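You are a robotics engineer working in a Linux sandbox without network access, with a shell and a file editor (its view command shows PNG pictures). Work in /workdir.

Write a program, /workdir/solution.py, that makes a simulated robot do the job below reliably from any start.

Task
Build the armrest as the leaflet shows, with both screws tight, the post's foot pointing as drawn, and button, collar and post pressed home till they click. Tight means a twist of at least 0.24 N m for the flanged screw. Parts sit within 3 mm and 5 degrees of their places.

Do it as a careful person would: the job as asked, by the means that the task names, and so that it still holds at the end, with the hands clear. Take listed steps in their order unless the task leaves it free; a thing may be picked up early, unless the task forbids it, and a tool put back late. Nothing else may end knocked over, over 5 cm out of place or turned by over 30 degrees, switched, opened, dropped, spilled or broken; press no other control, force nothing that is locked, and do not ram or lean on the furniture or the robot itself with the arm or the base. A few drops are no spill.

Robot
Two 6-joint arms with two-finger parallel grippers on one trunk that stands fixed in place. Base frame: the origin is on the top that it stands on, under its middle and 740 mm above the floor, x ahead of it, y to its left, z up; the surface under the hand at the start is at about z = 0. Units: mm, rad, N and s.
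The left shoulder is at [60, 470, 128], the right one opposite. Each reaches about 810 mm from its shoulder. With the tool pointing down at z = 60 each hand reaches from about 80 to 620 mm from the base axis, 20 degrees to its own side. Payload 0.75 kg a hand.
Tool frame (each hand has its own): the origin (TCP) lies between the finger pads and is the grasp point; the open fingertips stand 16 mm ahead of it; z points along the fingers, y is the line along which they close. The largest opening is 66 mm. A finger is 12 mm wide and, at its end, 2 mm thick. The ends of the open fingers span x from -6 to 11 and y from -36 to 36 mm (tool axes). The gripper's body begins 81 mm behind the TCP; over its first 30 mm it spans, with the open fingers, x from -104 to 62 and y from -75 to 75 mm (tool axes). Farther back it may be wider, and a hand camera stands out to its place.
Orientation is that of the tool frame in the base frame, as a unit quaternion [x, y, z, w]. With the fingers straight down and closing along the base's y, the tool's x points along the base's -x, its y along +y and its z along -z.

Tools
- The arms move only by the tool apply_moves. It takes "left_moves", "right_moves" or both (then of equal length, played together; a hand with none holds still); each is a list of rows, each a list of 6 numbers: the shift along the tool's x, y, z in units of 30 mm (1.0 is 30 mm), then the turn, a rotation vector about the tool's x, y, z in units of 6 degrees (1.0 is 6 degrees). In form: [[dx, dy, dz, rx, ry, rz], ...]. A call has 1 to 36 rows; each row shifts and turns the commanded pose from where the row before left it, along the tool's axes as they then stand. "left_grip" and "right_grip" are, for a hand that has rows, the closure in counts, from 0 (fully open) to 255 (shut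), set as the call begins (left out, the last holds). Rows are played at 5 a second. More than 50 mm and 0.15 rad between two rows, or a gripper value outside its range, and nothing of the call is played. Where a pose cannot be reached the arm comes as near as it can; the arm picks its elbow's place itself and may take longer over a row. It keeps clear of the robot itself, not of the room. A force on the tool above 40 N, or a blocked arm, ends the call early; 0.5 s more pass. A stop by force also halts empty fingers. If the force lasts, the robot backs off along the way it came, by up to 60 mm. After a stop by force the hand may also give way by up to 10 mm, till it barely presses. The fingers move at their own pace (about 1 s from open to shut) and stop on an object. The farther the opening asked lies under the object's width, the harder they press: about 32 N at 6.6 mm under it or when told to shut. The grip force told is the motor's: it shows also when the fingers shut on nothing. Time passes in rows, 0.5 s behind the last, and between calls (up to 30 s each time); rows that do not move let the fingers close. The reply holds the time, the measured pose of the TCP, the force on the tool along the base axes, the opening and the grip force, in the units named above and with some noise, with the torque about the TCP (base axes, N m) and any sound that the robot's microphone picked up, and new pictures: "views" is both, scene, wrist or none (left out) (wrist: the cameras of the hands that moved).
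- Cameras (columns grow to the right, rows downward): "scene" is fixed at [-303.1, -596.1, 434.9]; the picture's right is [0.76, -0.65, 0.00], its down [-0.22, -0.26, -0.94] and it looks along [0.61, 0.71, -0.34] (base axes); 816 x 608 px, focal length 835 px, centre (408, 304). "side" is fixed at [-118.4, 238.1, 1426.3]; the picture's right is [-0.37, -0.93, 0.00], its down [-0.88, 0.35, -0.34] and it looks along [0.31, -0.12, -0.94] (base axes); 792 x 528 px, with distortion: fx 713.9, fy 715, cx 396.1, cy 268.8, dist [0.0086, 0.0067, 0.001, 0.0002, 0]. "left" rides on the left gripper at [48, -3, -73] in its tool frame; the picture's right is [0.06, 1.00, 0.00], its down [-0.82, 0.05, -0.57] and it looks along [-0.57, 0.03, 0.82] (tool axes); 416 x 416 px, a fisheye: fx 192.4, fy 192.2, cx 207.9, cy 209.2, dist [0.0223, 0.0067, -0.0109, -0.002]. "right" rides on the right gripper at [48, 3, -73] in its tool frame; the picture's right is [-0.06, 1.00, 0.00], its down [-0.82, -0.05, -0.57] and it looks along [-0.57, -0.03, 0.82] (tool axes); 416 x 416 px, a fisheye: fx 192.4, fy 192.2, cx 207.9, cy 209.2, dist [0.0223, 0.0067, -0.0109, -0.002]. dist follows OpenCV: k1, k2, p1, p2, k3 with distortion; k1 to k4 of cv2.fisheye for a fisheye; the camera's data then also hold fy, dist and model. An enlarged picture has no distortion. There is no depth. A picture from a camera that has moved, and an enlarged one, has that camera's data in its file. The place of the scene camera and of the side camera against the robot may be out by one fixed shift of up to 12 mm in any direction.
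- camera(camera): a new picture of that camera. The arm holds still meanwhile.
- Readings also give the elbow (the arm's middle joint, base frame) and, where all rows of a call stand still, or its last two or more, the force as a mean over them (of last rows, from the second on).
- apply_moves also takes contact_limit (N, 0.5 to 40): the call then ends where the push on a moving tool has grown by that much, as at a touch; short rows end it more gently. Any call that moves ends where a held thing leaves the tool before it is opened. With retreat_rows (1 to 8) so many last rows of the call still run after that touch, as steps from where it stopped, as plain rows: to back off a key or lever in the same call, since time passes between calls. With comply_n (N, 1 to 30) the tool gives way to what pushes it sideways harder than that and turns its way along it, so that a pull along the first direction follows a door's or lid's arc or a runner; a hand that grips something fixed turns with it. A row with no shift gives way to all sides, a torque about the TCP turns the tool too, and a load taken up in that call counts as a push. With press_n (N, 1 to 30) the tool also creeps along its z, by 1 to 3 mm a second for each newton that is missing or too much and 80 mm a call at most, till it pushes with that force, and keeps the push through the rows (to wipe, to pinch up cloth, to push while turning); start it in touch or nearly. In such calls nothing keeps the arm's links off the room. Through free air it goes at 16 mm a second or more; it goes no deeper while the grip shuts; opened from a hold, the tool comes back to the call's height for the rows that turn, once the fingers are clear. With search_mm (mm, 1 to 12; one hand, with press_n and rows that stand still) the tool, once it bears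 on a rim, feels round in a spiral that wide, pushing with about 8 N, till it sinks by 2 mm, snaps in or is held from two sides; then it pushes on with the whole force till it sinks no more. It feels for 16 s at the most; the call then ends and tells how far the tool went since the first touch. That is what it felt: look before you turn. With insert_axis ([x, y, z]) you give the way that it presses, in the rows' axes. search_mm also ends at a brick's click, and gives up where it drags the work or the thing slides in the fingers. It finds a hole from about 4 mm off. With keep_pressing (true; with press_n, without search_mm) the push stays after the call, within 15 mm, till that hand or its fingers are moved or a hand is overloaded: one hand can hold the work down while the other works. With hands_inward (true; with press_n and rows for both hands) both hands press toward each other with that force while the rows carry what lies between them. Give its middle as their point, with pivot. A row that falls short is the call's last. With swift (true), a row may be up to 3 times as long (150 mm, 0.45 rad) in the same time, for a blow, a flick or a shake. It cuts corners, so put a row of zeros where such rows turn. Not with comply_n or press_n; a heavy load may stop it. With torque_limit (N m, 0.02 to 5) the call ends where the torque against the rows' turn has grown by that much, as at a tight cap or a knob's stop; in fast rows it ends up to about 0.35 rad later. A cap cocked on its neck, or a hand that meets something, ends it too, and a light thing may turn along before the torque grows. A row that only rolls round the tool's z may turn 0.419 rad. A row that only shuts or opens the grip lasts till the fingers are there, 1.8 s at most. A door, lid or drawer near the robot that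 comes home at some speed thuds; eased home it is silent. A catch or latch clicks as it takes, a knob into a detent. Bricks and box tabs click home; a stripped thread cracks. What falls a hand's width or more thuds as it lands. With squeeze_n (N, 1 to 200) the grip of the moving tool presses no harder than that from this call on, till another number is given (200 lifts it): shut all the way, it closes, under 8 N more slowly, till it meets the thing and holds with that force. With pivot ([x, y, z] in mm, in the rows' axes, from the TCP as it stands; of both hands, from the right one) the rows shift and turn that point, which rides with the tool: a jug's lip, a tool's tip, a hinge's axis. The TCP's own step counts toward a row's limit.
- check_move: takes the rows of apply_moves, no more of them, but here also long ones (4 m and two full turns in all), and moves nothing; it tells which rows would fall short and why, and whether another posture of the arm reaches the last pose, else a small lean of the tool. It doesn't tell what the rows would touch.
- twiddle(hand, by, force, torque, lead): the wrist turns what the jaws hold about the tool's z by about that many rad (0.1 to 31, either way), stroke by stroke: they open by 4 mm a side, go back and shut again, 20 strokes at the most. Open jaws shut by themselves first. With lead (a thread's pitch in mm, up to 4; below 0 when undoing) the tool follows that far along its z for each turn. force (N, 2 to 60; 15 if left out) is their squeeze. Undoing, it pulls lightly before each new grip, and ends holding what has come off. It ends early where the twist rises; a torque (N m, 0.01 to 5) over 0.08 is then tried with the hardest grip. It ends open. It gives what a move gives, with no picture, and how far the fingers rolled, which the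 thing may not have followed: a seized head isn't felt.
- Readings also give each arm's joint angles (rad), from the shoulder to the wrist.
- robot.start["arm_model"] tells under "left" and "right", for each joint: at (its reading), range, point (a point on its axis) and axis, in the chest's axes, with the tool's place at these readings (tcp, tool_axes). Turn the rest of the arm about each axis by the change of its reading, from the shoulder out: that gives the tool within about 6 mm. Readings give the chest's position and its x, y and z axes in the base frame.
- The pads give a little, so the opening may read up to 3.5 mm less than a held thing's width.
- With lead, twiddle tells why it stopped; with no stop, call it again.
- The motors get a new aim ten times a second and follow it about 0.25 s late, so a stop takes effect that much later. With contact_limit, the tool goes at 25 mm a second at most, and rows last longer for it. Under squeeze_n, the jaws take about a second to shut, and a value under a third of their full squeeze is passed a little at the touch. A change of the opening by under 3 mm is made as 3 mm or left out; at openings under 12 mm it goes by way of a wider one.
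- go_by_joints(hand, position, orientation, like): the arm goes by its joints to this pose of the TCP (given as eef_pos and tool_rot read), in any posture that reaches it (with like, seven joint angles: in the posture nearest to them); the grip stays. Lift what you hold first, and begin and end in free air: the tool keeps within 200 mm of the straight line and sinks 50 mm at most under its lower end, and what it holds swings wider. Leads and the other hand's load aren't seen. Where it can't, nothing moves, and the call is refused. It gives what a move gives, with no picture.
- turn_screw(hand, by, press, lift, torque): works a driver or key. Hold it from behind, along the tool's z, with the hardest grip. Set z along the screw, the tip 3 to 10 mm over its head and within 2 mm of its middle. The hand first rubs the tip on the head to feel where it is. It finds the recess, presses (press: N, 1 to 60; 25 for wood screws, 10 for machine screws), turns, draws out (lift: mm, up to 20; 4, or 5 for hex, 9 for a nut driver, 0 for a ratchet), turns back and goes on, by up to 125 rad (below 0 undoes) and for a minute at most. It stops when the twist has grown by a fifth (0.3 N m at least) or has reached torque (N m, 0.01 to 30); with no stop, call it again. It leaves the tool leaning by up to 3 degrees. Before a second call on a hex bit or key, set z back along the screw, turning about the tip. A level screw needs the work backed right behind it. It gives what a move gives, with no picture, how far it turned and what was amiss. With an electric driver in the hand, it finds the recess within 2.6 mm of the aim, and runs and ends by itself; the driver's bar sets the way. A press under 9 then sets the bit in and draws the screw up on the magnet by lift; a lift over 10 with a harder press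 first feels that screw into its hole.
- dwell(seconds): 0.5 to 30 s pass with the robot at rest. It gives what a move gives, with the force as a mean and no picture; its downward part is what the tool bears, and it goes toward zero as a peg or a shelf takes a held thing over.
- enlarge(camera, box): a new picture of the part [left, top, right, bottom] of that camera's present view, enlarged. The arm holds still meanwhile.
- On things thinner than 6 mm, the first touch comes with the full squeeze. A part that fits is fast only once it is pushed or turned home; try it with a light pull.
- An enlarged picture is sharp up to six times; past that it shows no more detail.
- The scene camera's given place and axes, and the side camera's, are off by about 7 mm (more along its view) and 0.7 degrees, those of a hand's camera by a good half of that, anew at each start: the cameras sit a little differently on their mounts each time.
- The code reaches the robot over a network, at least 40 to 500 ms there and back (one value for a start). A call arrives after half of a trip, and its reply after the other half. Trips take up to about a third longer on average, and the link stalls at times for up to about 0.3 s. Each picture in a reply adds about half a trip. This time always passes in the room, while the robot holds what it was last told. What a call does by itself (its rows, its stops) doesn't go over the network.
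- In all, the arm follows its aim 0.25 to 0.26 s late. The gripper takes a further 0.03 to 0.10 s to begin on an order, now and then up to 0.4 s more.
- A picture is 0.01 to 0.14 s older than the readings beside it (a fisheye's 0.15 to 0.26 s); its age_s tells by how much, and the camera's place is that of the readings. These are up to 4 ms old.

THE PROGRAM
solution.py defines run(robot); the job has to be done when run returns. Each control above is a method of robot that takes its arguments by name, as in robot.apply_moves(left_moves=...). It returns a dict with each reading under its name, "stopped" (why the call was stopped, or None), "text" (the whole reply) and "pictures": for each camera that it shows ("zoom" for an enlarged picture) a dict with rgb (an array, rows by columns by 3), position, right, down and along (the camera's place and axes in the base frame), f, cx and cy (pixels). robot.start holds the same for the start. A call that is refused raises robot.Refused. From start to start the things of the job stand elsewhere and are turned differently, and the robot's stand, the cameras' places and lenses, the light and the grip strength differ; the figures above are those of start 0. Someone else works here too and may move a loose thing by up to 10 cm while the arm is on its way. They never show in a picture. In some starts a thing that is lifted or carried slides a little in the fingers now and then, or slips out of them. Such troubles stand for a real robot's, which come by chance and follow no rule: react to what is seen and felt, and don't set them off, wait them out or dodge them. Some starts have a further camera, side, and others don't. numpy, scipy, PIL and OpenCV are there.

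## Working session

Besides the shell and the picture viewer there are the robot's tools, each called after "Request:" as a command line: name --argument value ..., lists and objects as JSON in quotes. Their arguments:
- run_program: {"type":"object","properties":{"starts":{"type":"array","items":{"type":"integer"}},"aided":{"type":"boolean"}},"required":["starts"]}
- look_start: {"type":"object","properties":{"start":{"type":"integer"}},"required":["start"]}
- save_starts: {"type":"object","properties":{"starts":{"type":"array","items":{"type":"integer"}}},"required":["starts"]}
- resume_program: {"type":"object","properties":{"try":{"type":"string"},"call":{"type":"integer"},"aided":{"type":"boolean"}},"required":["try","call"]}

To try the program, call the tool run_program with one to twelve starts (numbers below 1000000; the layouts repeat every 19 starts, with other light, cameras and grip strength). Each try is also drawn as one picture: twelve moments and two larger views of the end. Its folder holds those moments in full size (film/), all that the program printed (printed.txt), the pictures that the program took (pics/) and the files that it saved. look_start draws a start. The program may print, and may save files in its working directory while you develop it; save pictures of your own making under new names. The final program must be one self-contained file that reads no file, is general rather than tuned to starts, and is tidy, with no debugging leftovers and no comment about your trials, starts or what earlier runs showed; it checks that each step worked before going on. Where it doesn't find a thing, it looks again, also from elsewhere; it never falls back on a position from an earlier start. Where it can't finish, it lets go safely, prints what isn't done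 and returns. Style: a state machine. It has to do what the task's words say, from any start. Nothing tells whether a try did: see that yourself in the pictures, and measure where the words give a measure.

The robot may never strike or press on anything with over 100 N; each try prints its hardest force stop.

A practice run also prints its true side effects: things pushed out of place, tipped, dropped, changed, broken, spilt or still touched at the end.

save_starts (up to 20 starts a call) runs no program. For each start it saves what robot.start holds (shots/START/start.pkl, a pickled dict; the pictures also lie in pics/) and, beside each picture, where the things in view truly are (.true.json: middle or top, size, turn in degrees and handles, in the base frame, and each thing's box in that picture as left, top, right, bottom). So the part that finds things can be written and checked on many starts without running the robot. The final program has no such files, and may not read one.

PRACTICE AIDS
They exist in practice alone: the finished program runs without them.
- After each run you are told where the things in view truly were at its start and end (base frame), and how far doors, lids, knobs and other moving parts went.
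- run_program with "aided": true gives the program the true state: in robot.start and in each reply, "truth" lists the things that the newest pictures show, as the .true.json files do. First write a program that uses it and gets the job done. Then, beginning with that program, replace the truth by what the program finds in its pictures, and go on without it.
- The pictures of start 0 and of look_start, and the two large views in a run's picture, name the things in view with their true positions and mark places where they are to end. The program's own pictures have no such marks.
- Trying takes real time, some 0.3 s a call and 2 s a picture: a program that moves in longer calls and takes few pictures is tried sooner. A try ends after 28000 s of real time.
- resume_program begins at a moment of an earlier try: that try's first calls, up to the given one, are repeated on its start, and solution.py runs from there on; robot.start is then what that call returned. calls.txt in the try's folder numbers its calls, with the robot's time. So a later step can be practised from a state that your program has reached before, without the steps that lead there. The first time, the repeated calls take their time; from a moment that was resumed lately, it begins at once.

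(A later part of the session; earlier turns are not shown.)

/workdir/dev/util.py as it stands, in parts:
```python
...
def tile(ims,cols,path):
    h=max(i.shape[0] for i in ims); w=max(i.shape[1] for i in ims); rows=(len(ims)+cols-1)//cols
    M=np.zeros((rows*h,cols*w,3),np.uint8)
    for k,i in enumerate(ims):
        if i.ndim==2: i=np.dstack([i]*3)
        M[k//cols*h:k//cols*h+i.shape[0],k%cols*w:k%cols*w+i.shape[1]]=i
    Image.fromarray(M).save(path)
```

```bash
cd /workdir/dev; cat m_hand.py m_cell.py
```

```text
from m_kin import *
from m_shapes import *


# ---------------------------------------------------------------------------
# One arm: where its tool truly is, and moving it there against the joints' friction
# ---------------------------------------------------------------------------
class Trouble(Exception):
    """A step did not work."""


class Calibration:
    """Maps joint readings to the tool's true pose, learnt from sightings of the jig.

    Unknowns: joint offsets, sag of three joints, shift and turn of the base, twist of the tool."""
    PRIOR = np.r_[np.radians([1, 1.5, 1.5, 3, 3, 4]), np.radians([0.4, 0.4, 0.8]), 15, 15, 3, math.radians(1),
                  1.5, 1, 1, np.radians([0.5, 0.5, 1])]
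    UNEXPLAINED = np.diag(np.r_[0.5, 0.5, 0.5, np.radians([0.15, 0.15, 0.15])] ** 2)

    def __init__(self, chain):
        self.chain = chain
        self.x = np.zeros(len(self.PRIOR))
        self.cov = np.diag(self.PRIOR ** 2)
        self.sightings = []
        self.rest = (np.zeros(6), np.zeros(6))      # joints and unexplained twist of the last sighting

    def loads(self, q):
        """Rough weight moments on shoulder, elbow and wrist pitch, each up to about 1."""
        fore = math.sin(q[1] + q[2])
        hand = math.cos(q[1] + q[2]) * math.cos(q[3]) * math.sin(q[4]) + fore * math.cos(q[4])
        pitch = math.cos(q[1] + q[2]) * math.sin(q[4]) + fore * math.cos(q[3]) * math.cos(q[4])
        loads = np.zeros((6, 3))
        loads[1, 0] = 0.55 * math.sin(q[1] + self.chain.crank) + 0.35 * fore + 0.1 * hand
        loads[2, 1] = 0.8 * fore + 0.2 * hand
        loads[4, 2] = pitch
        return loads

    def bend(self, q):
        return self.x[:6] + self.loads(q) @ self.x[6:9]

    def ends(self):
        return pose(self.x[9:12], rot_z(self.x[12])), pose(self.x[13:16], rot(self.x[16:19]))

    def modelled(self, q):
        base, tool = self.ends()
        return base @ self.chain.forward(q + self.bend(q)) @ tool

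    def leftover(self, q):
        return self.rest[1] * math.exp(-np.linalg.norm(q - self.rest[0]) / 0.6)

    def forward(self, q):
        return nudged(self.modelled(q), self.leftover(q))

    def inverse(self, T, near, margin=0.02):
        base, tool = self.ends()
        q = near
        for _ in range(3):
            bent = self.chain.inverse(inv(base) @ nudged(T, -self.leftover(q)) @ inv(tool), near + self.bend(near), -0.12)
            if bent is None:
                return None
            q = bent - self.bend(q)
        limits = self.chain.limits
        return q if np.all((q > limits[:, 0] + margin) & (q < limits[:, 1] - margin)) else None

    def slopes(self, q):
        T, J = self.modelled(q), self.chain.jacobian(q + self.bend(q))
        tool = np.kron(np.eye(2), T[:3, :3])
        return np.c_[J, J @ self.loads(q), np.eye(6)[:, :3], np.r_[cross(EZ, T[:3, 3]), EZ], tool]

    def doubt(self, q):
        """Covariance of the tool's pose."""
        A = self.slopes(q)
        return A @ self.cov @ A.T + 2 * self.UNEXPLAINED

    def learn(self, q, T, cov):
        """Takes in that the tool was seen at T with these readings."""
        self.sightings = [s for s in self.sightings if np.abs(s[0] - q).max() > 0.04][-50:] + [(q.copy(), T, cov)]
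        for _ in range(3):
            H = np.diag(self.PRIOR ** -2.0)
            g = -H @ self.x
            for joints, seen, noise in self.sightings:
                A, r = self.slopes(joints), gap(seen, self.modelled(joints))
                W = np.linalg.inv(noise + self.UNEXPLAINED)
                W = W / max(1, math.sqrt(r @ W @ r) / 4) if len(self.sightings) > 3 else W
                H, g = H + A.T @ W @ A, g + A.T @ W @ r
            self.x = self.x + np.linalg.solve(H, g)
        self.cov = np.linalg.inv(H)
        self.rest = (q.copy(), self.UNEXPLAINED @ np.linalg.solve(self.UNEXPLAINED + cov, gap(T, self.modelled(q))))


class Hand:
    FRICTION = vec(1.5, 15, 6, 3, 5, 3.5) * 1e-3      # how far an aim leads a sliding joint
    JERK = vec(1.3, 2.5, 3, 3.5, 3.5, 3) * 1e-3       # how unevenly a joint breaks loose
    OPEN = 66.0

    def __init__(self, cell, side):
        self.cell, self.side = cell, side
        start = cell.robot.start
        self.chain = Chain(start["arm_model"][side], vec(*start["chest position"]).round())
        self.calibration = Calibration(self.chain)
        self.read(start)
        self.aim = self.q.copy()            # the commanded joint angles
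        self.lead = np.zeros(6)             # aim less reading, friction aside
        self.mount = inv(self.chain.forward(self.q)) @ View(start["pictures"][side]).told
        self.told_mount = self.mount.copy()
        self.views = []                     # pictures taken since the last move
        self.held = None                    # the thing in the fingers
        self.hold = None                    # its pose in the tool's frame

    # -- readings ----------------------------------------------------------
    def read(self, reply):
        q = np.array(reply[self.side + "_joint angles"])[Chain.JOINTS] * self.chain.signs
        told = pose(reply[self.side + "_eef_pos"], Rotation.from_quat(reply[self.side + "_tool_rot"]).as_matrix())
        J, weights = self.chain.jacobian(q), vec(0.15, 0.15, 0.15, 1e-3, 1e-3, 1e-3) ** -2
        H = (J.T * weights) @ J + np.eye(6) / 6e-4 ** 2
        self.q = q + np.linalg.solve(H, (J.T * weights) @ gap(told, self.chain.forward(q)))
        self.opening = reply[self.side + "_gripper_width"]
        self.squeeze = reply[self.side + "_gripper_force"]
        self.force = vec(*reply.get(self.side + "_mean force", reply[self.side + "_force"]))

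    @property
    def T(self):
        return self.calibration.forward(self.q)

    @property
    def touching(self):
        return self.force[2] > 7

    def joints_for(self, T, near=None, margin=0.02):
        return self.calibration.inverse(T, self.q if near is None else near, margin)

    # -- moving ------------------------------------------------------------
    def closure(self, opening):
        return int(np.clip(round(255 * (1 - opening / self.OPEN)), 0, 255))

    def send(self, aims, opening=None, free=True, **options):
        """Commands these joint angles, a row each. `free` says that the tool touches nothing."""
        if opening is not None:
            options[self.side + "_grip"] = self.closure(opening)
        before, reply = self.q, None
        self.views = []
        for first in range(0, len(aims), 36):
            rows, T = [], self.chain.forward(self.aim)
            for aim in aims[first:first + 36]:
                step, T = inv(T) @ self.chain.forward(aim), self.chain.forward(aim)
                rows.append(np.r_[step[:3, 3] / 30, np.degrees(rotvec(step[:3, :3])) / 6].round(7).tolist())
            reply = self.cell.call("apply_moves", **{self.side + "_moves": rows}, **options)
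            self.aim = aim.copy()
            if reply["stopped"]:
                self.forget_aim()
                return reply
        if free and not self.touching:
            last = aims[-1] - aims[max(0, len(aims) - 4)] if len(aims) > 3 else self.q - before
            sliding = (np.abs(self.q - before) > 3e-3) & (np.abs(last) > 1e-3)
            play = self.aim - self.q - self.lead
            expected = np.where(sliding, np.sign(last) * self.FRICTION, np.clip(play, -self.FRICTION, self.FRICTION))
            self.lead = self.lead + (0.75 if len(aims) > 5 else 0.5) * (play - expected)
        return reply

    def forget_aim(self):
        """After a stop or a built-in motion the robot aims at where it stands."""
        self.aim = self.q.copy()
        self.views = []

    def glide(self, path, pace=40.0, **options):
        """Runs through joint angles at `pace` mm a row at the most, easing in and out."""
        points = [self.q] + list(path)
        steps = [np.zeros(6)] + [b - a for a, b in zip(points, points[1:])]
        poses = [self.chain.forward(q) for q in points]
        lengths = [0.0]
        for a, b, step in zip(poses, poses[1:], steps[1:]):
            far, turn = apart(a, b)
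            lengths.append(lengths[-1] + max(far / pace, turn / min(7.5, 0.4 * pace), np.abs(step).max() / 0.2, 1e-6))
        count = max(1, math.ceil(lengths[-1] + min(2.0, lengths[-1])))
        speeds = np.minimum(1, 0.36 * np.minimum(np.arange(count) + 1.5, count - np.arange(count)))
        marks = np.cumsum(speeds) / speeds.sum() * lengths[-1]
        aims, slack, last = [], np.clip(self.aim - self.q - self.lead, -self.FRICTION, self.FRICTION), self.q
        for q in np.array([np.interp(marks, lengths, column) for column in np.array(points).T]).T:
            slack = np.clip(slack + 5 * (q - last), -self.FRICTION, self.FRICTION)
            aims.append(q + self.lead + slack)
            last = q
        return self.send(self.bridged(aims), **options)

    def bridged(self, aims):
        """The aims with rows put in where a step would be too long."""
        out, last = [], self.aim
        for aim in aims:
            far, turn = apart(self.chain.forward(last), self.chain.forward(aim))
            count = math.ceil(max(far / 47, turn / 8.2, 1e-6))
            out += [last + (aim - last) * (k + 1) / count for k in range(count)]
            last = aim
        return out

    def line(self, T, start=None):
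        """Joint angles along the straight way to a pose, or None."""
        q = self.q if start is None else start
        origin = self.calibration.forward(q)
        d = gap(T, origin)
        count = math.ceil(max(np.linalg.norm(d[:3]) / 15, np.linalg.norm(d[3:]) / 0.1, 1e-6))
        path = []
        for k in range(count):
            following = self.joints_for(nudged(origin, d * (k + 1) / count), q)
            if following is None or np.abs(following - q).max() > 0.6:
                return None
            q = following
            path.append(q)
        return path

    def move(self, T, pace=12.0, **options):
        path = self.line(T)
        if path is None:
            raise Trouble(f"the {self.side} hand cannot move there in a line")
        return self.glide(path, pace, **options)

    def pause(self, rows=1, **options):
        return self.send([self.aim] * rows, free=False, **options)

    def step_joints(self, change, rows=1, **options):
        """A small change of some joints, with their friction taken up first."""
        goal = self.q + change + self.lead + np.sign(change) * self.FRICTION
        goal = np.where(change > 0, np.maximum(goal, self.aim + change / 2), np.minimum(goal, self.aim + change / 2))
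        goal = np.where(change == 0, self.aim, goal)
        return self.send([goal - change * k / rows for k in reversed(range(rows))], **options)

    def sunk(self, depth, point, q=None):
        """The joints after the shoulder alone has lowered a point of the tool by this much."""
        q = (self.q if q is None else q).copy()
        height = apply(self.calibration.forward(q), point)[2] - depth
        for _ in range(2):
            where = apply(self.calibration.forward(q), point)
            q[1] += (where[2] - height) / ((where - self.chain.shoulder) @ rot_z(q[0])[:, 0])
        return q

    def over(self, T, point, height):
        """The pose from which the shoulder alone lowers the tool onto T."""
        q = self.joints_for(T)
        if q is None:
            raise Trouble(f"the {self.side} hand cannot reach that far")
        return self.calibration.forward(self.sunk(-height, point, q))

    def settle(self, T, point, across, degrees, height=0.0, within=1.5, tries=8):
        """Edges about till a point of the tool, `height` over its goal, would sink onto the goal."""
        allowed = np.r_[across, across, within, np.radians(np.ones(3) * degrees)]
        for attempt in range(tries + 1):
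            above = apply(self.T, point)[2] - apply(T, point)[2]
            landing = self.calibration.forward(self.sunk(above, point))
            error = gap(T @ pose(point), landing @ pose(point))
            error[2] = max(height - above, 2.5) if self.touching else height - above
            error /= allowed
            worst = max(math.hypot(*error[:2]), *np.abs(error[2:]))
            if worst < 1 or attempt == tries:
                return worst
            J = self.chain.jacobian(self.q)
            J[:3] += cross(J[3:].T, self.T[:3, :3] @ point).T
            J[[0, 1, 3, 4, 5]] -= np.outer(J[[0, 1, 3, 4, 5], 1], J[2] / J[2, 1])
            J /= allowed[:, None]
            best = (np.inf, None)
            for chosen in (np.flatnonzero([n >> j & 1 for j in range(6)]) for n in range(1, 64)):
                A = J[:, chosen]
                change = np.linalg.solve(A.T @ A + np.eye(len(chosen)) * 100, A.T @ error)
                cost = ((error - A @ change) ** 2).sum() + 0.35 * ((A * self.JERK[chosen]) ** 2).sum()
                if cost < best[0]:
                    best = (cost, chosen, change)
            change = np.zeros(6)
            change[best[1]] = best[2]
            self.step_joints(change, rows=2 if np.abs(change).max() > 0.012 else 1)

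    def lower(self, height, point, force=6.0, tries=6):
        """Sinks a point of the tool to a height, or till the push is `force`; tells how much is left."""
        for _ in range(tries):
            left = apply(self.T, point)[2] - height
            if left < 0.5 or self.force[2] > force:
                break
            change = self.sunk(max(left, 1.5), point) - self.q
            self.step_joints(change, rows=math.ceil(left / 4), free=False)
        return apply(self.T, point)[2] - height

    def roll(self, radians, step=0.4, sink=0.0, **options):
        """Turns the wrist's last joint alone, while the shoulder's aim sinks by some millimetres."""
        count = math.ceil(abs(radians) / step)
        if sink:
            self.send([self.aim + self.sunk(sink, TIP) - self.q], free=False)
        return self.send([self.aim + radians * (k + 1) / count * np.eye(6)[5] for k in range(count)], free=False, **options)

    # -- seeing ------------------------------------------------------------
    def picture(self, point=None, radius=None):
        """A picture of the hand's camera: all that it sees, or a ball round a point."""
        if point is None:
            view = View(self.cell.call("camera", camera=self.side)["pictures"][self.side])
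        else:
            wide = self.cell.lens[self.side]
            wide.T = self.T @ self.mount
            far = np.linalg.norm(point - wide.T[:3, 3])
            half = np.clip(wide.f * math.atan2(radius, far), wide.width / 12, wide.width / 3.4)
            middle = np.clip(wide.project(point) + 0.5, half, wide.width - half)
            box = np.r_[middle - half, middle + half].tolist()
            view = View(self.cell.call("enlarge", camera=self.side, box=box)["pictures"]["zoom"])
        self.mask_fingers(view)
        self.views.append(view)
        self.refresh()
        return view

    def refresh(self):
        for view in self.views:
            view.T = self.T @ self.mount

    def mask_fingers(self, view, grow=0.8):
        view.T = self.mount.copy()
        view.unmasked = view.valid.copy()
        mask = np.zeros_like(view.valid)
        corners = np.r_[FINGER_OUTLINE, FINGER_OUTLINE[:1]]
        outline = np.concatenate([np.linspace(a, b, 8) for a, b in zip(corners, corners[1:])])
        for s in (1, -1):
            pixels = view.project(TIP + (outline + (0, self.opening / 2, 0)) * (1, s, 1))
            cv2.fillPoly(mask, [np.clip(pixels, -2e4, 2e4).round().astype(np.int32)], 1)
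        size = 2 * math.ceil(grow * view.f / 90) + 3
        rays = view.rays(np.stack(np.meshgrid(np.arange(view.width), np.arange(view.height)), -1))
        view.valid[(cv2.dilate(mask, np.ones((size, size), np.uint8)) > 0) | (rays[..., 2] < -0.15 * rays[..., 0])] = 0

    def calibrate_mount(self):
        """Finds where the camera sits from how it sees the open fingertips."""
        view = self.picture(apply(self.T, (3, 0, 10)), 52)
        masked, view.valid, view.T = view.valid, view.unmasked, self.told_mount
        fingers, best = finger_shape(self.opening), Fit(np.eye(4))
        for depth in np.arange(-15, 16, 2.5):
            start = search_shape(view, fingers, pose(depth * self.told_mount[:3, 2]), 45, blur=2.5)[1]
            fit = fit_shape([view], fingers, pose(start[:3, 3]), spread(6, 0.3), reach=(10, 6, 3, 2), centre=np.eye(4))
            best = max(best, fit, key=lambda f: f.share - 0.2 * f.rms)
        view.valid, view._edge_maps = masked, {}
        if best.share > 0.92:
            self.mount = inv(best.T) @ self.told_mount
        self.views.remove(view)
        return best
from m_plan import *


# ---------------------------------------------------------------------------
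# The bench: the jig, the things on it and both hands
# ---------------------------------------------------------------------------
class Cell:
    def __init__(self, robot):
        self.robot = robot
        self.lens = {side: View(robot.start["pictures"][side]) for side in ("left", "right")}
        self.hands = [Hand(self, side) for side in ("left", "right")]
        self.jig_shape, self.wall_shape = jig_shape(), wall_shape()
        self.jig = None
        self.things = []
        self.heard = []

    def call(self, control, **arguments):
        reply = getattr(self.robot, control)(**arguments)
        if "left_eef_pos" in reply:
            for hand in self.hands:
                hand.read(reply)
        return reply

    def other(self, hand):
        return self.hands[1 - self.hands.index(hand)]

    def where(self, thing):
        for hand in self.hands:
            if hand.held is thing:
                return hand.T @ hand.hold
        return thing.T

    def screens(self, skip=None, grow=1.0):
        """What may hide an edge."""
        found = [(t.kind.shape, self.where(t), grow) for t in self.things if t is not skip and t.T is not None]
        return found if skip is self.jig_shape else found + [(self.jig_shape, self.jig, -0.6)]

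    def sight_jig(self, hand):
        """Corrects the hand's calibration by the jig as its present pictures show it."""
        T, others = hand.T, self.screens(self.jig_shape)
        lever = np.eye(6)
        lever[:3, 3:] = cross(np.eye(3), self.jig[:3, 3] - T[:3, 3]).T
        doubt = lever @ hand.calibration.doubt(hand.q) @ lever.T
        prior = np.linalg.inv(4 * doubt)
        sure = math.degrees(math.sqrt(np.trace(doubt[3:, 3:]))) < 0.9
        views = sorted(hand.views, key=lambda v: v.f)
        start = self.jig
        if not sure:
            start = search_shape(views[0], self.jig_shape, start, 36, others, turns=range(-8, 9, 2))[1]
            fits = []
            for tip in ((0, 0), (2.5, 0), (-2.5, 0), (0, 2.5), (0, -2.5)):
                tipped = nudged(start, np.r_[0, 0, 0, np.radians(tip), 0])
                fits.append(fit_shape(views[:1], self.jig_shape, tipped, prior, others, (5, 4, 3, 2), self.jig))
            start = max(fits, key=lambda f: f.share - 0.3 * f.rms).T
        else:
            start = fit_shape(views[:1], self.jig_shape, start, prior, others, (3, 2), self.jig).T
        fit = fit_shape(views, self.jig_shape, start, prior, others, (4, 2.5, 2), self.jig)
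        if fit.share < 0.55 or fit.count < 80:
            return fit
        information = np.linalg.inv(fit.cov) - prior + spread(100, 30)
        error = np.linalg.solve(information, np.linalg.inv(fit.cov) @ gap(fit.T, self.jig))
        error = np.where(np.abs(error) < 2 * np.abs(gap(fit.T, self.jig)) + 1e-3, error, gap(fit.T, self.jig))
        back = np.linalg.inv(lever)
        hand.calibration.learn(hand.q, self.jig @ inv(nudged(self.jig, error)) @ T, 2 * back @ np.linalg.inv(information) @ back.T)
        hand.refresh()
        return fit
```

```bash
cd /workdir/dev; cat m_plan.py m_skill.py aid.py util.py; cat ../solution.py
```

```text
from m_hand import *
from m_parts import *


# ---------------------------------------------------------------------------
# Planning: clearance, routes, and stances for taking and leaving parts
# ---------------------------------------------------------------------------
class Room:
    """The solids that one arm has to keep clear of."""

    def __init__(self, placed, balls=()):
        solids = []
        for shape, T in placed:
            solids += [(apply(T, middle), T[:3, :3], half, False) for middle, half in shape.boxes]
            solids += [(apply(T, (x, y, (z0 + z1) / 2)), T[:3, :3], vec(r, r, (z1 - z0) / 2), True) for x, y, r, z0, z1 in shape.drums]
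        solids += [(ball[:3], np.eye(3), np.full(3, ball[3]), True) for ball in balls]
        self.middles, self.axes, self.halves, self.drums = (np.array(column) for column in zip(*solids))

    def distances(self, points, chosen):
        local = np.abs((points[None] - self.middles[chosen, None]) @ self.axes[chosen])
        drums = self.drums[chosen]
        local[drums, :, 0] = np.hypot(local[drums, :, 0], local[drums, :, 1])
        local[drums, :, 1] = 0
        out = local - self.halves[chosen, None]
        return np.linalg.norm(np.maximum(out, 0), axis=2) + np.minimum(out.max(2), 0)

    def clearance(self, balls, far=60.0):
        """The least distance of any of the balls from any solid, up to `far`."""
        middle = balls[:, :3].mean(0)
        extent = (np.linalg.norm(balls[:, :3] - middle, axis=1) + balls[:, 3]).max()
        near = np.flatnonzero(self.distances(middle[None], slice(None))[:, 0] < extent + far)
        return min(far, (self.distances(balls[:, :3], near) - balls[:, 3]).min()) if len(near) else far


def placed_balls(T, balls):
    return np.c_[apply(T, balls[:, :3]), balls[:, 3]]


def arm_balls(hand, q):
    """Balls along the upper arm and the forearm."""
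    q = q + hand.calibration.bend(q)
    elbow, wrist = hand.chain.links(q)[:2]
    shoulder = hand.chain.shoulder
    corner = shoulder + 300 * (rot_z(q[0]) @ rot_y(q[1]))[:, 2]
    centres = np.r_[np.linspace(shoulder, corner, 6), np.linspace(elbow, wrist, 7)]
    return np.c_[centres + hand.calibration.x[9:12], np.full(len(centres), 28.0)]


class Stance:
    """One hand at one grasp of a part in one place: joints there, backed off, and lifted."""
    BACK = 42.0

    def __init__(self, hand, grasp, place, joints, opening, cost):
        self.hand, self.grasp, self.place, self.opening, self.cost = hand, grasp, place, opening, cost
        self.q, self.backed, self.lifted = joints
        self.T = place @ grasp.tool


class Planner:
    POSTURE = vec(0, 0.3, 1.3, 0, 1.5, 0)

    def __init__(self, cell, hand, thing=None):
        """Plans for this hand, with the thing it is about to move left out of the room."""
        self.cell, self.hand, self.thing = cell, hand, thing
        placed = [(t.kind.shape, t.T) for t in cell.things if t.T is not None and t is not thing and t is not hand.held]
        self.solids = placed + [(cell.jig_shape, cell.jig), (cell.wall_shape, cell.jig)]
        self.room = Room(self.solids)

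    def joints(self, T, near=None):
        """Joint angles for a pose in the usual posture, well off the arm's limits."""
        hand = self.hand
        reach = T[:3, 3] - hand.chain.hand * T[:3, 2] - hand.chain.shoulder
        if np.linalg.norm(reach) > 640 or math.hypot(*reach[:2]) < 120 or math.hypot(*(T[:3, 3] - hand.chain.shoulder)[:2]) < 170:
            return None
        q = hand.joints_for(T, self.POSTURE if near is None else near, 0.12)
        if q is None or q[4] < 0.3 or abs(q[3]) > 2.3 or self.stretch(q) > 599:
            return None
        return q

    def stretch(self, q):
        return np.linalg.norm(self.hand.chain.links(q + self.hand.calibration.bend(q))[1] - self.hand.chain.shoulder)

    def stance(self, grasp, place, lift=30.0, plays=(7, 5, 3.5), bench=0.8):
        """The stance for this grasp and place if the hand has room for it, else None."""
        T = place @ grasp.tool
        if T[2, 2] > 0.1 or (place[2, 3] < 60 and abs(T[2, 1]) > 0.5):
            return None
        joints = []
        for goal in (T, T @ pose(-Stance.BACK * EZ), shifted(T, lift * EZ)):
            joints.append(self.joints(goal, joints[0] if joints else None))
            if joints[-1] is None or np.abs(joints[-1] - joints[0]).max() > 1.0:
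                return None
        if self.room.clearance(arm_balls(self.hand, joints[0])) < 5:
            return None
        own = Room([(self.thing.kind.shape, place)]) if self.thing else None
        for play in plays:
            opening = min(Hand.OPEN, round(grasp.width + 2 * play))
            balls = hand_balls(opening)
            margins = np.interp(balls[:, 2], (-80, -20, 16), (7, 3, 1))
            balls = np.c_[balls[:, :3], balls[:, 3] + margins]
            swept = np.vstack([placed_balls(T @ pose(-back * EZ), balls) for back in (0, 12, 28)])
            low = placed_balls(T, hand_balls(opening))
            if (low[:, 2] - low[:, 3] - 2 * (margins - 1)).min() < bench:
                return None
            room = self.room.clearance(swept, 10)
            if room > 0 and (own is None or own.clearance(swept, 10) > 0):
                stretch = max(self.stretch(q) for q in joints)
                cost = (grasp.cost + (angle(T[:3, 2], -EZ) / 25) ** 2 + (max(0, stretch - 560) / 25) ** 2 + (plays[0] - play) / 2
                        + 1.5 * max(0, 1 - room / 8) + max(0, abs(joints[0][5]) - 2.2) + 2 * max(0, 0.7 - joints[0][4]))
                return Stance(self.hand, grasp, place, joints, opening, cost)
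        return None

    def stances(self, grasps, places, **options):
        """The cheapest stance for each of the grasps that has one."""
        found = {}
        for grasp in grasps:
            options_here = [s for s in (self.stance(grasp, place, **options) for place in places) if s]
            if options_here:
                found[grasp] = min(options_here, key=lambda s: s.cost)
        return found

    # -- routes ------------------------------------------------------------
    def margin(self, q, balls, room):
        """Clearance of the hand, its load and the arm; the bench counts half."""
        moved = placed_balls(self.hand.calibration.forward(q), balls)
        return min(room.clearance(moved, 35), room.clearance(arm_balls(self.hand, q), 35) + 10, (moved[:, 2] - moved[:, 3]).min() / 2)

    def raised(self, q, height):
        """The same pose higher up, drawn in toward the shoulder where the reach asks for it."""
        T = self.hand.calibration.forward(q)
        inward = unit((self.hand.chain.shoulder - T[:3, 3]) * (1, 1, 0))
        for pull in (0, 0.25, 0.5, 0.8):
            found = self.joints(shifted(T, height * (EZ + pull * inward)), q)
            if found is not None and np.abs(found - q).max() < 1.2:
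                return found
        return None

    def route(self, goal, opening):
        """Joint angles along a roomy way to the goal, or None."""
        hand, start = self.hand, self.hand.q
        balls = hand_balls(int(round(opening)))
        if hand.held:
            balls = np.r_[balls, np.c_[apply(hand.hold, hand.held.kind.points), np.ones(len(hand.held.kind.points))]]
        other = self.cell.other(hand)
        room = Room(self.solids + ([(self.thing.kind.shape, self.thing.T)] if self.thing and self.thing is not hand.held else []),
                    np.r_[arm_balls(other, other.q), placed_balls(other.T, hand_balls(66)[-21:])] + (0, 0, 0, 15))
        least = min(8, self.margin(start, balls, room) - 1.5, self.margin(goal, balls, room) - 1.5)
        legs = {}

        def leg(a, b):
            key = a.tobytes() + b.tobytes()
            if key not in legs:
                length = max(apart(hand.chain.forward(a), hand.chain.forward(b))[0], 200 * np.abs(b - a).max())
                path = np.linspace(a, b, int(length / 14) + 2)[1:]
                cost = length
                for q in path:
                    margin = self.margin(q, balls, room)
                    cost += length / len(path) * 12 * max(0, 1 - margin / 32) ** 2 if margin > least else math.inf
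                    if cost == math.inf:
                        break
                legs[key] = (cost, list(path))
            return legs[key]

        def ends(q):
            return [[]] + [[up] for up in (self.raised(q, height) for height in (45, 100, 170)) if up is not None]

        firsts, lasts, best = ends(start), ends(goal), (math.inf, None)
        detours = [[]] + [[self.POSTURE * (0, 1, 1, 1, 1, 0) + (start + goal) / 2 * (1, 0, 0, 0, 0, 1) - (0, back, 0, 0, -back, 0)]
                          for back in (0.1, 0.35, 0.6)]
        for detour in detours:
            for first in firsts:
                for last in lasts:
                    points = [start] + first + detour + last + [goal]
                    cost, path = 25.0 * len(points), []
                        if cost < best[0]:
                            cost, path = cost + leg(a, b)[0], path + leg(a, b)[1]
                    best = min(best, (cost, path), key=lambda option: option[0])
            if best[1] is not None:
                break
        return best[1]
from m_cell import *


# ---------------------------------------------------------------------------
# Handling: going places, looking closely, taking a part and setting it in
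# ---------------------------------------------------------------------------
def nearest_twin(kind, T, wanted):
    """The pose that looks the same as T and is turned least from the wanted one."""
    best = min((T @ twin for twin in kind.twins), key=lambda option: apart(option, wanted)[1])
    if kind.round:
        best[:3, :3] = turn_onto(wanted[:3, 2], best[:3, 2]) @ wanted[:3, :3]
    return best


class Handler(Cell):
    PARKED = {"left": pose((340, 380, 250), about(EZ, -20) @ DOWN), "right": pose((300, -430, 250), about(EZ, 20) @ DOWN)}

    def park(self, hand):
        if apart(hand.T, self.PARKED[hand.side])[0] > 40:
            self.drive(hand, hand.joints_for(self.PARKED[hand.side], Planner.POSTURE))

    def drive(self, hand, goal, opening=None, thing=None):
        path = Planner(self, hand, thing).route(goal, max(hand.opening, opening or 0))
        if path is None:
            raise Trouble(f"no free way for the {hand.side} hand")
        if hand.glide(path, 28 if hand.held else 42, opening=opening)["stopped"]:
            raise Trouble(f"the {hand.side} hand was stopped on its way")

    def travel(self, hand, goal, opening=None, thing=None):
        self.park(self.other(hand))
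        self.drive(hand, goal, opening, thing)

    def look(self, hand, *spots):
        """A wide picture and close ones of (point, radius); the jig in them corrects the hand."""
        hand.pause()
        hand.picture()
        for point, radius in spots:
            hand.picture(point, radius)
        return self.sight_jig(hand)

    def match(self, hand, thing, start, prior, reach=25, turns=(0,), axis=None):
        """Fits a thing to the hand's present pictures, from a pose that may be a little off."""
        shape, others = thing.kind.shape, self.screens(thing)
        views = sorted(hand.views, key=lambda v: v.f)[-2:]
        views = views[-1:] if thing.kind.radius < 40 else views
        starts = [start, search_shape(views[-1], shape, start, reach, others, turns, axis, blur=2.5)[1]]
        fits = [fit_shape(views, shape, T, prior, others, (10, 6, 3, 2), start) for T in starts]
        return max(fits, key=lambda f: f.share - 0.2 * f.rms)

    def inspect(self, hand, thing):
        """Measures a loose thing from where the hand stands."""
        self.look(hand, (thing.middle, thing.kind.radius + 16))
        fit = self.match(hand, thing, thing.T, spread((8, 8, 2.5), (1.5, 1.5, 8)), 70, (0,) if thing.kind.round else (-6, -3, 0, 3, 6), EZ)
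        self.note("inspect", hand, thing, fit)
        if fit.share < 0.35:
            raise Trouble(f"the {thing.kind.name} is not where it was")
        thing.T = fit.T

    def measure_hold(self, hand):
        """Measures how the part sits in the fingers, from the present pictures."""
        T = hand.T
        fit = self.match(hand, hand.held, T @ hand.hold, spread((2, 0.8, 2.5), (2, 5, 2), T[:3, :3]))
        self.note("hold", hand, hand.held, fit)
        if fit.share > 0.35:
            hand.hold = inv(T) @ fit.T
        return fit

    def pick(self, thing, stance):
        hand, grasp = stance.hand, stance.grasp
        self.travel(hand, stance.backed, stance.opening, thing)
        self.inspect(hand, thing)
        place = nearest_twin(thing.kind, thing.T, stance.place)
        T = place @ grasp.tool
        hand.move(T @ pose(-16 * EZ))
        hand.settle(T @ pose(-16 * EZ), TIP, 1.8, 2, within=4)
        hand.move(T, 6)
        hand.settle(T, TIP, 1.0, 1.5, within=1.0)
        self.note("at grasp", hand, gap(hand.T @ pose(TIP), T @ pose(TIP)))
        hold = inv(hand.T) @ place
        hand.pause(opening=0)
        hand.pause()
        self.note("closed", hand, hand.opening, hand.squeeze, grasp.width)
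        if abs(hand.opening - grasp.width + 1.5) > 4:
            raise Trouble(f"the fingers did not close on the {thing.kind.name}")
        hand.held, hand.hold = thing, shifted(hold, -apply(hold, grasp.point)[1] * EY)
        hand.move(shifted(hand.T, 28 * EZ), 8)

    def release(self, hand, opening):
        thing = hand.held
        thing.T = hand.T @ hand.hold
        hand.pause(opening=opening)
        hand.held = hand.hold = None
        hand.move(hand.T @ pose(-Stance.BACK * EZ), 10)

    def direct_plan(self, thing, places, lift, grasps=None):
        """The best pair of stances that takes a thing from where it is to one of the places."""
        plans = []
        for hand in self.hands:
            planner = Planner(self, hand, thing)
            leaves = planner.stances(grasps or thing.kind.grasps, places, lift=lift, plays=(4, 2.5))
            takes = planner.stances(leaves, [thing.T @ twin for twin in thing.kind.twins])
            plans += [(take, leaves[grasp]) for grasp, take in takes.items()]
        return min(plans, key=lambda plan: plan[0].cost + 1.5 * plan[1].cost, default=None)

    def hover(self, stance, height, spots):
        """Brings the held part over its place, as the hand's camera sees both."""
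        hand = stance.hand
        self.travel(hand, stance.lifted)
        hand.move(shifted(stance.place, height * EZ) @ inv(hand.hold), 6)
        self.look(hand, *spots)
        return self.measure_hold(hand)

    def tool_for(self, hand, place):
        """The tool's pose that puts the held part at a place."""
        return nearest_twin(hand.held.kind, place, hand.T @ hand.hold) @ inv(hand.hold)

    def note(self, *things):
        pass
from m_skill import *
import pickle, os, copy
from util import overlay, tile
np.set_printoptions(linewidth=200,suppress=True,precision=2)
DEG=vec(1,1,1,57.3,57.3,57.3)
def tr(robot,name): return [t for t in robot.start['truth'] if t['name']==name]
class Rec:
    """dev wrapper: logs every call"""
    def __init__(s,robot,n=0):
        s.r=robot; s.log=[('start',{},robot.start)]; s.Refused=robot.Refused; s.start=robot.start; s.n=n; s.time=0; s.last=robot.start
    def __getattr__(s,name):
        def f(**k):
            r=getattr(s.r,name)(**k); s.log.append((name,k,r)); s.n+=1
            if 'time_s' in r: s.time=r['time_s']; s.last=r
            if r.get('stopped') or name not in('apply_moves','camera','enlarge') or any(x in k for x in('press_n','torque_limit')) or 'sound' in r['text'].lower():
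                lines=[l for l in r['text'].split('\n') if not l.startswith(('left_','right_','chest','time_s'))]
                print(f'  [{s.n} {name}]',r.get('stopped'),' | '.join(lines)[:420])
            return r
        return f
    def save(s): pickle.dump(s.log,open('log.pkl','wb'))
class Dev:
    shots=0
    def note(s,tag,hand=None,*a):
        head=f'{s.robot.n} {s.robot.time:.0f}s {tag} {hand.side[0] if hand else ""}'
        if a and isinstance(a[-1],Fit):
            thing,f=a; s.shots+=1
            print(head,thing.kind.name,'share %.2f n %d rms %.2f'%(f.share,f.count,f.rms),'moved',gap(f.T,s.where(thing))*DEG,'p',f.p,f'#{s.shots}')
            V=sorted(hand.views,key=lambda v:v.f)
            items=[(thing.kind.shape,f.T)]+[(sh,T) for sh,T,g in s.screens(thing)]
            tile([overlay(v,items) for v in V],len(V),f'n{s.shots:03d}_{tag}.png')
        else: print(head,*[np.round(x,2) if isinstance(x,(np.ndarray,float)) else x for x in a])
    def checkpoint(s,tag=''):
        r=s.robot; s.robot=None
        pickle.dump(s,open(f'ck_{r.n}.pkl','wb')); s.robot=r; print('checkpoint',r.n,tag)
class DevHandler(Dev,Handler): pass
def restore(robot,path):
    c=pickle.load(open(path,'rb')); c.robot=Rec(robot,int(path.split('_')[-1][:-4])); return c
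NAMES={'backing plate':PLATE,'arm sleeve':SLEEVE,'button spring':SPRING,'flanged screw':SCREW,'height button':BUTTON,'guide collar':COLLAR,'arm post':POST}
def driver_kind():
    s=Shape(); s.solid(-52,0,0,32,50,17); s.solid(50,0,0,18,52,5); return Kind('driver',s)
def things_from_truth(truth,post=None):
    out=[Thing(POLE,np.eye(4))]
    for t in truth:
        c=vec(*t['centre']); R=about(EZ,t['yaw'])
        if t['name']=='leaflet': out.append(Thing(LEAFLET,pose((c[0],c[1],0),about(EZ,t['yaw']+90))@pose((-96.5,0,0))))
        elif t['name']=='cross screwdriver': out.append(Thing(driver_kind(),pose((c[0],c[1],0),R)))
        elif t['name']=='arm post':
            R=about(EZ,post[0])@about(EY,post[1]); out.append(Thing(POST,pose(c-R@POST.middle,R)))
        elif t['name'] in NAMES: out.append(Thing(NAMES[t['name']],pose((c[0],c[1],t['foot_top_z'][0]),R)))
    return out
def warm_up(c):
    L,R=c.hands
    def goq(h,T):
        q=h.joints_for(T); return h.glide(list(np.linspace(h.q,q,13)[1:]))
    goq(L,c.PARKED['left'])
    for h,sg in ((R,-1),(L,1)):
        for i,(dx,dy,z,yaw,tilt) in enumerate(((-40,110,200,20,0),(-150,150,190,-30,10),(-60,90,150,80,10))):
            T=pose(apply(c.jig,(dx,sg*dy,z))); hd=heading(T[:3,3]-h.chain.shoulder)
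            T[:3,:3]=about(about(EZ,hd)@EY,-tilt)@about(EZ,-sg*yaw)@DOWN
            if h.joints_for(T) is None: continue
            goq(h,T)
            if i==0: h.pause(); f=h.calibrate_mount(); print('mount',round(f.share,2),gap(f.T,np.eye(4))*DEG)
            f=c.look(h,(apply(c.jig,(-30,sg*30,10)),150)); print('jig',round(f.share,2))
        if h is R: c.park(R)
import sys, pickle, json, glob
sys.path.insert(0,'/workdir/dev')
from m_vision import *
from PIL import Image, ImageDraw
def loadlog(run):
    return pickle.load(open(glob.glob(f'/workdir/runs/{run}*/log.pkl')[0],'rb'))
def loadpic(png):
    d=json.load(open(png[:-4]+'.json')); d['rgb']=np.array(Image.open(png).convert('RGB')); return d
def ortho(views,x0,x1,y0,y1,z,s=3,grid=10):
    xs=np.arange(x1,x0,-1/s); ys=np.arange(y1,y0,-1/s)
    P=np.stack(list(np.meshgrid(xs,ys,indexing='ij'))+[np.full((len(xs),len(ys)),float(z))],-1)
    out=np.zeros(P.shape[:2]+(3,),np.uint8)
    for v in views:
        u=v.project(P); m=v.shows(u); out[m]=sample(v.rgb,u)[m]
    if grid:
        for x in range(int(np.ceil(x0/grid))*grid,int(x1),grid):
            r=int(round((x1-x)*s)); out[r:r+1,::3]=(255,0,0) if x%50==0 else (0,0,0)
            if x%20==0: cv2.putText(out,str(x),(0,r),0,0.35,(255,255,0))
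        for y in range(int(np.ceil(y0/grid))*grid,int(y1),grid):
            r=int(round((y1-y)*s)); out[::3,r:r+1]=(255,0,0) if y%50==0 else (0,0,0)
            if y%20==0: cv2.putText(out,str(y),(r-8,10),0,0.35,(255,255,0))
    return out
def overlay(v,items,others=(),k=1,col=(0,255,0)):
    im=cv2.resize(v.rgb,None,fx=k,fy=k,interpolation=cv2.INTER_CUBIC)
    for sh,T in items:
        P=seen_edges(v,sh,T,[(s,t,-0.4) for s,t in items if s is not sh or t is not T]+list(others))[0]
        for u in v.project(apply(T,P)):
            cv2.circle(im,(int(round(((u[0]+.5)*k-.5)*16)),int(round(((u[1]+.5)*k-.5)*16))),10,col,-1,cv2.LINE_AA,4)
    return im
def tile(ims,cols,path):
    h=max(i.shape[0] for i in ims); w=max(i.shape[1] for i in ims); rows=(len(ims)+cols-1)//cols
    M=np.zeros((rows*h,cols*w,3),np.uint8)
    for k,i in enumerate(ims):
        if i.ndim==2: i=np.dstack([i]*3)
        M[k//cols*h:k//cols*h+i.shape[0],k%cols*w:k%cols*w+i.shape[1]]=i
    Image.fromarray(M).save(path)
import sys; sys.path.insert(0,'/workdir/dev')
from aid import *
def run(robot):
    c=restore(robot,'/workdir/runs/021_start0/ck_286.pkl'); b=c.robot; h=c.hands[1]
    try:
        h.pause(opening=18); h.move(shifted(h.T,25*EZ),6); h.pause(opening=60)
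        c.checkpoint('clear')
        D=pose((435,-284,15),about(EZ,-24)); out=[]
        for p,yaw,tilt,spots in(((-50,0,70),0,0,[((-50,0,0),65)]),((-40,10,60),90,0,[((-50,0,0),65),((-90,0,0),25),((-10,0,0),25)]),((70,10,30),90,0,[((50,0,0),65),((95,0,-8),14)])):
            T=pose(apply(D,p),about(EZ,-24+yaw)@DOWN)
            c.drive(h,Planner(c,h).joints(T)); c.look(h,*[(apply(D,s),r) for s,r in spots]); out.append(h.views)
        pickle.dump(out,open('views.pkl','wb'))
    finally: b.save()
```

```bash
cd /workdir; cat dev/ba2.py; cat tmp/t18.py | head -50; cat > tmp/t30.py <<'E'
import sys; sys.path.insert(0,'/workdir/dev')
from aid import *
from util import *
out=pickle.load(open('/workdir/runs/024_start0/views.pkl','rb'))
ims=[v.rgb for V in out for v in V[1:]]
print(len(ims),[v.T[:3,3] for V in out for v in V[:1]])
tile(ims,3,'/workdir/tmp/a.png')
E
python tmp/t30.py
```

```text
"""dimension adjustment: groups of (views,[(maker,T,prior)]) with free object poses, cameras fixed"""
from aid import *
from util import *
def bundle(G,d,keys,reaches=(8,6,4,3,2,2,2),sigma=2.0):
    d0=dict(d)
    for reach in reaches:
        n=len(keys)+6*len(G); H=np.zeros((n,n)); g=np.zeros(n); tot=[]
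        for i,k in enumerate(keys): H[i,i]=1/sigma**2; g[i]=(d0[k]-d[k])/sigma**2
        shapes={}
        for gi,it in enumerate(G):
            V,m,T,prior,T0,others=it; o=len(keys)+6*gi
            H[o:o+6,o:o+6]+=prior; g[o:o+6]+=prior@gap(T0,T)
            if m not in shapes:
                s=m(d); ders={}
                for k in keys:
                    for eps in (1e-3,-1e-3):
                        s2=m({**d,k:d[k]+eps})
                        if s2.rows.shape==s.rows.shape: ders[k]=(s2,eps); break
                shapes[m]=(s,ders)
            s,ders=shapes[m]
            for v in V:
                eye=apply(inv(T),v.T[:3,3]); P,t,ow,w=s.edges(eye)
                keep=v.shows(v.project(apply(T,P)),3)&~s.hides(eye,P+0.5*ow)
                for sh,To,gr in others: keep&=~sh.hides(apply(inv(To),v.T[:3,3]),apply(inv(To)@T,P),gr)
                if keep.sum()<5: continue
                W=apply(T,P[keep]); u,nn=edge_normals(v,W,t[keep]@T[:3,:3].T,ow[keep]@T[:3,:3].T)
                off,st=edge_steps(v,u,nn,reach); tr=st/(st+8)
                b=np.argmax(tr*np.exp(-.5*(off/reach)**2),1)[:,None]; r=np.take_along_axis(off,b,1)[:,0]; tr=np.take_along_axis(tr,b,1)[:,0]
                ww=tr*np.clip(1-(r/reach)**2,0,1)**2; r=np.where(ww>0,r,0); tot.append(np.abs(r[ww>0]))
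                J=np.zeros((len(W),n)); Jo=np.einsum('ni,nij->nj',nn,pixel_jacobian(v,W,T[:3,3])); J[:,o:o+6]=Jo
                for k,(s2,eps) in ders.items():
                    P2=s2.edges(eye)[0]
                    if P2.shape==P.shape: J[:,keys.index(k)]=(((P2-P)[keep]/eps)@T[:3,:3].T*Jo[:,:3]).sum(1)
                H+=(J.T*ww)@J; g+=(J.T*ww)@r
        x=np.linalg.solve(H,g)
        for i,k in enumerate(keys): d[k]+=x[i]
        for gi,it in enumerate(G): it[2]=nudged(it[2],x[len(keys)+6*gi:][:6])
    sd=np.sqrt(np.diag(np.linalg.inv(H)))
    print('med',np.median(np.concatenate(tot)).round(3),{k:'%.2f±%.2f'%(d[k],sd[i]) for i,k in enumerate(keys)})
    return d
import sys; sys.path.insert(0,'/workdir/dev')
from ba2 import *
def sleeve(d):
    s=Shape(1.2); s.block(0,0,0,d['st'],d['sa'],d['sb'],trim=2,foot=False,inset=0.5)
    for a in (1,-1): s.ring(a*85,0,d['st'],d['shr'],out=-1)
    s.block(0,0,d['st'],d['tz'],d['ta'],d['tb'],trim=2,inset=d['tin'],foot=False)
    s.drum(d['boss'],0,d['st'],d['boss_z'],d['boss_r']); s.ring(d['boss'],0,d['boss_z'],d['boss_r']); s.ring(d['boss'],0,d['boss_z']-d['boss_c'],d['boss_i'],out=-1)
    s.ring(d['boss'],0,d['boss_z'],d['boss_o'],out=-1)
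    s.ring(d['boss'],0,d['st'],d['boss_r'],up=-1)
    return s
d=dict(st=8,sa=100,sb=21,shr=7.05,tz=100,ta=25.6,tb=15.6,tin=.65,boss=53,boss_z=24,boss_r=10,boss_c=1,boss_i=6.2,boss_o=7.5)
G=[]
for f in ('008_start0/ck_97','008_start9/ck_93','008_start0/ck_128','010_start0/ck_128','012_start0/ck_124','012_start0/ck_130'):
    c=pickle.load(open(f'runs/{f}.pkl','rb')); th=[t for t in c.things if t.kind.name=='sleeve'][0]
    for h in c.hands:
        if h.views:
            V=sorted(h.views,key=lambda v:v.f); oth=[(h.held.kind.shape,h.T@h.hold,1)] if h.held else []
            T=fit_shape(V,SLEEVE.shape,th.T,spread((2,2,1),(.4,.4,1)),oth,(10,6,3)).T
            G.append([V,sleeve,T,spread((2,2,1),(.4,.4,1)),th.T,oth]); print(f,len(V),gap(T,th.T)*DEG)
bundle(G,d,[k for k in d if k not in('sa',)])
ims=[]
for V,m,T,*_ in G:
    v=V[0] if V[-1].f>900 else V[-1]; u=v.project(apply(T,(53,0,20))).astype(int); im=overlay(v,[(m(d),T)],k=5)
    a,b=max(0,u[1]*5-250),max(0,u[0]*5-250); ims.append((255*(im[a:a+500,b:b+500]/255)**.6).astype(np.uint8))
tile(ims,3,'tmp/m1.png')
6 [array([ 351.66, -237.18,  167.73]), array([ 378.86, -299.81,  155.01]), array([ 478.42, -340.17,  124.84])]
```

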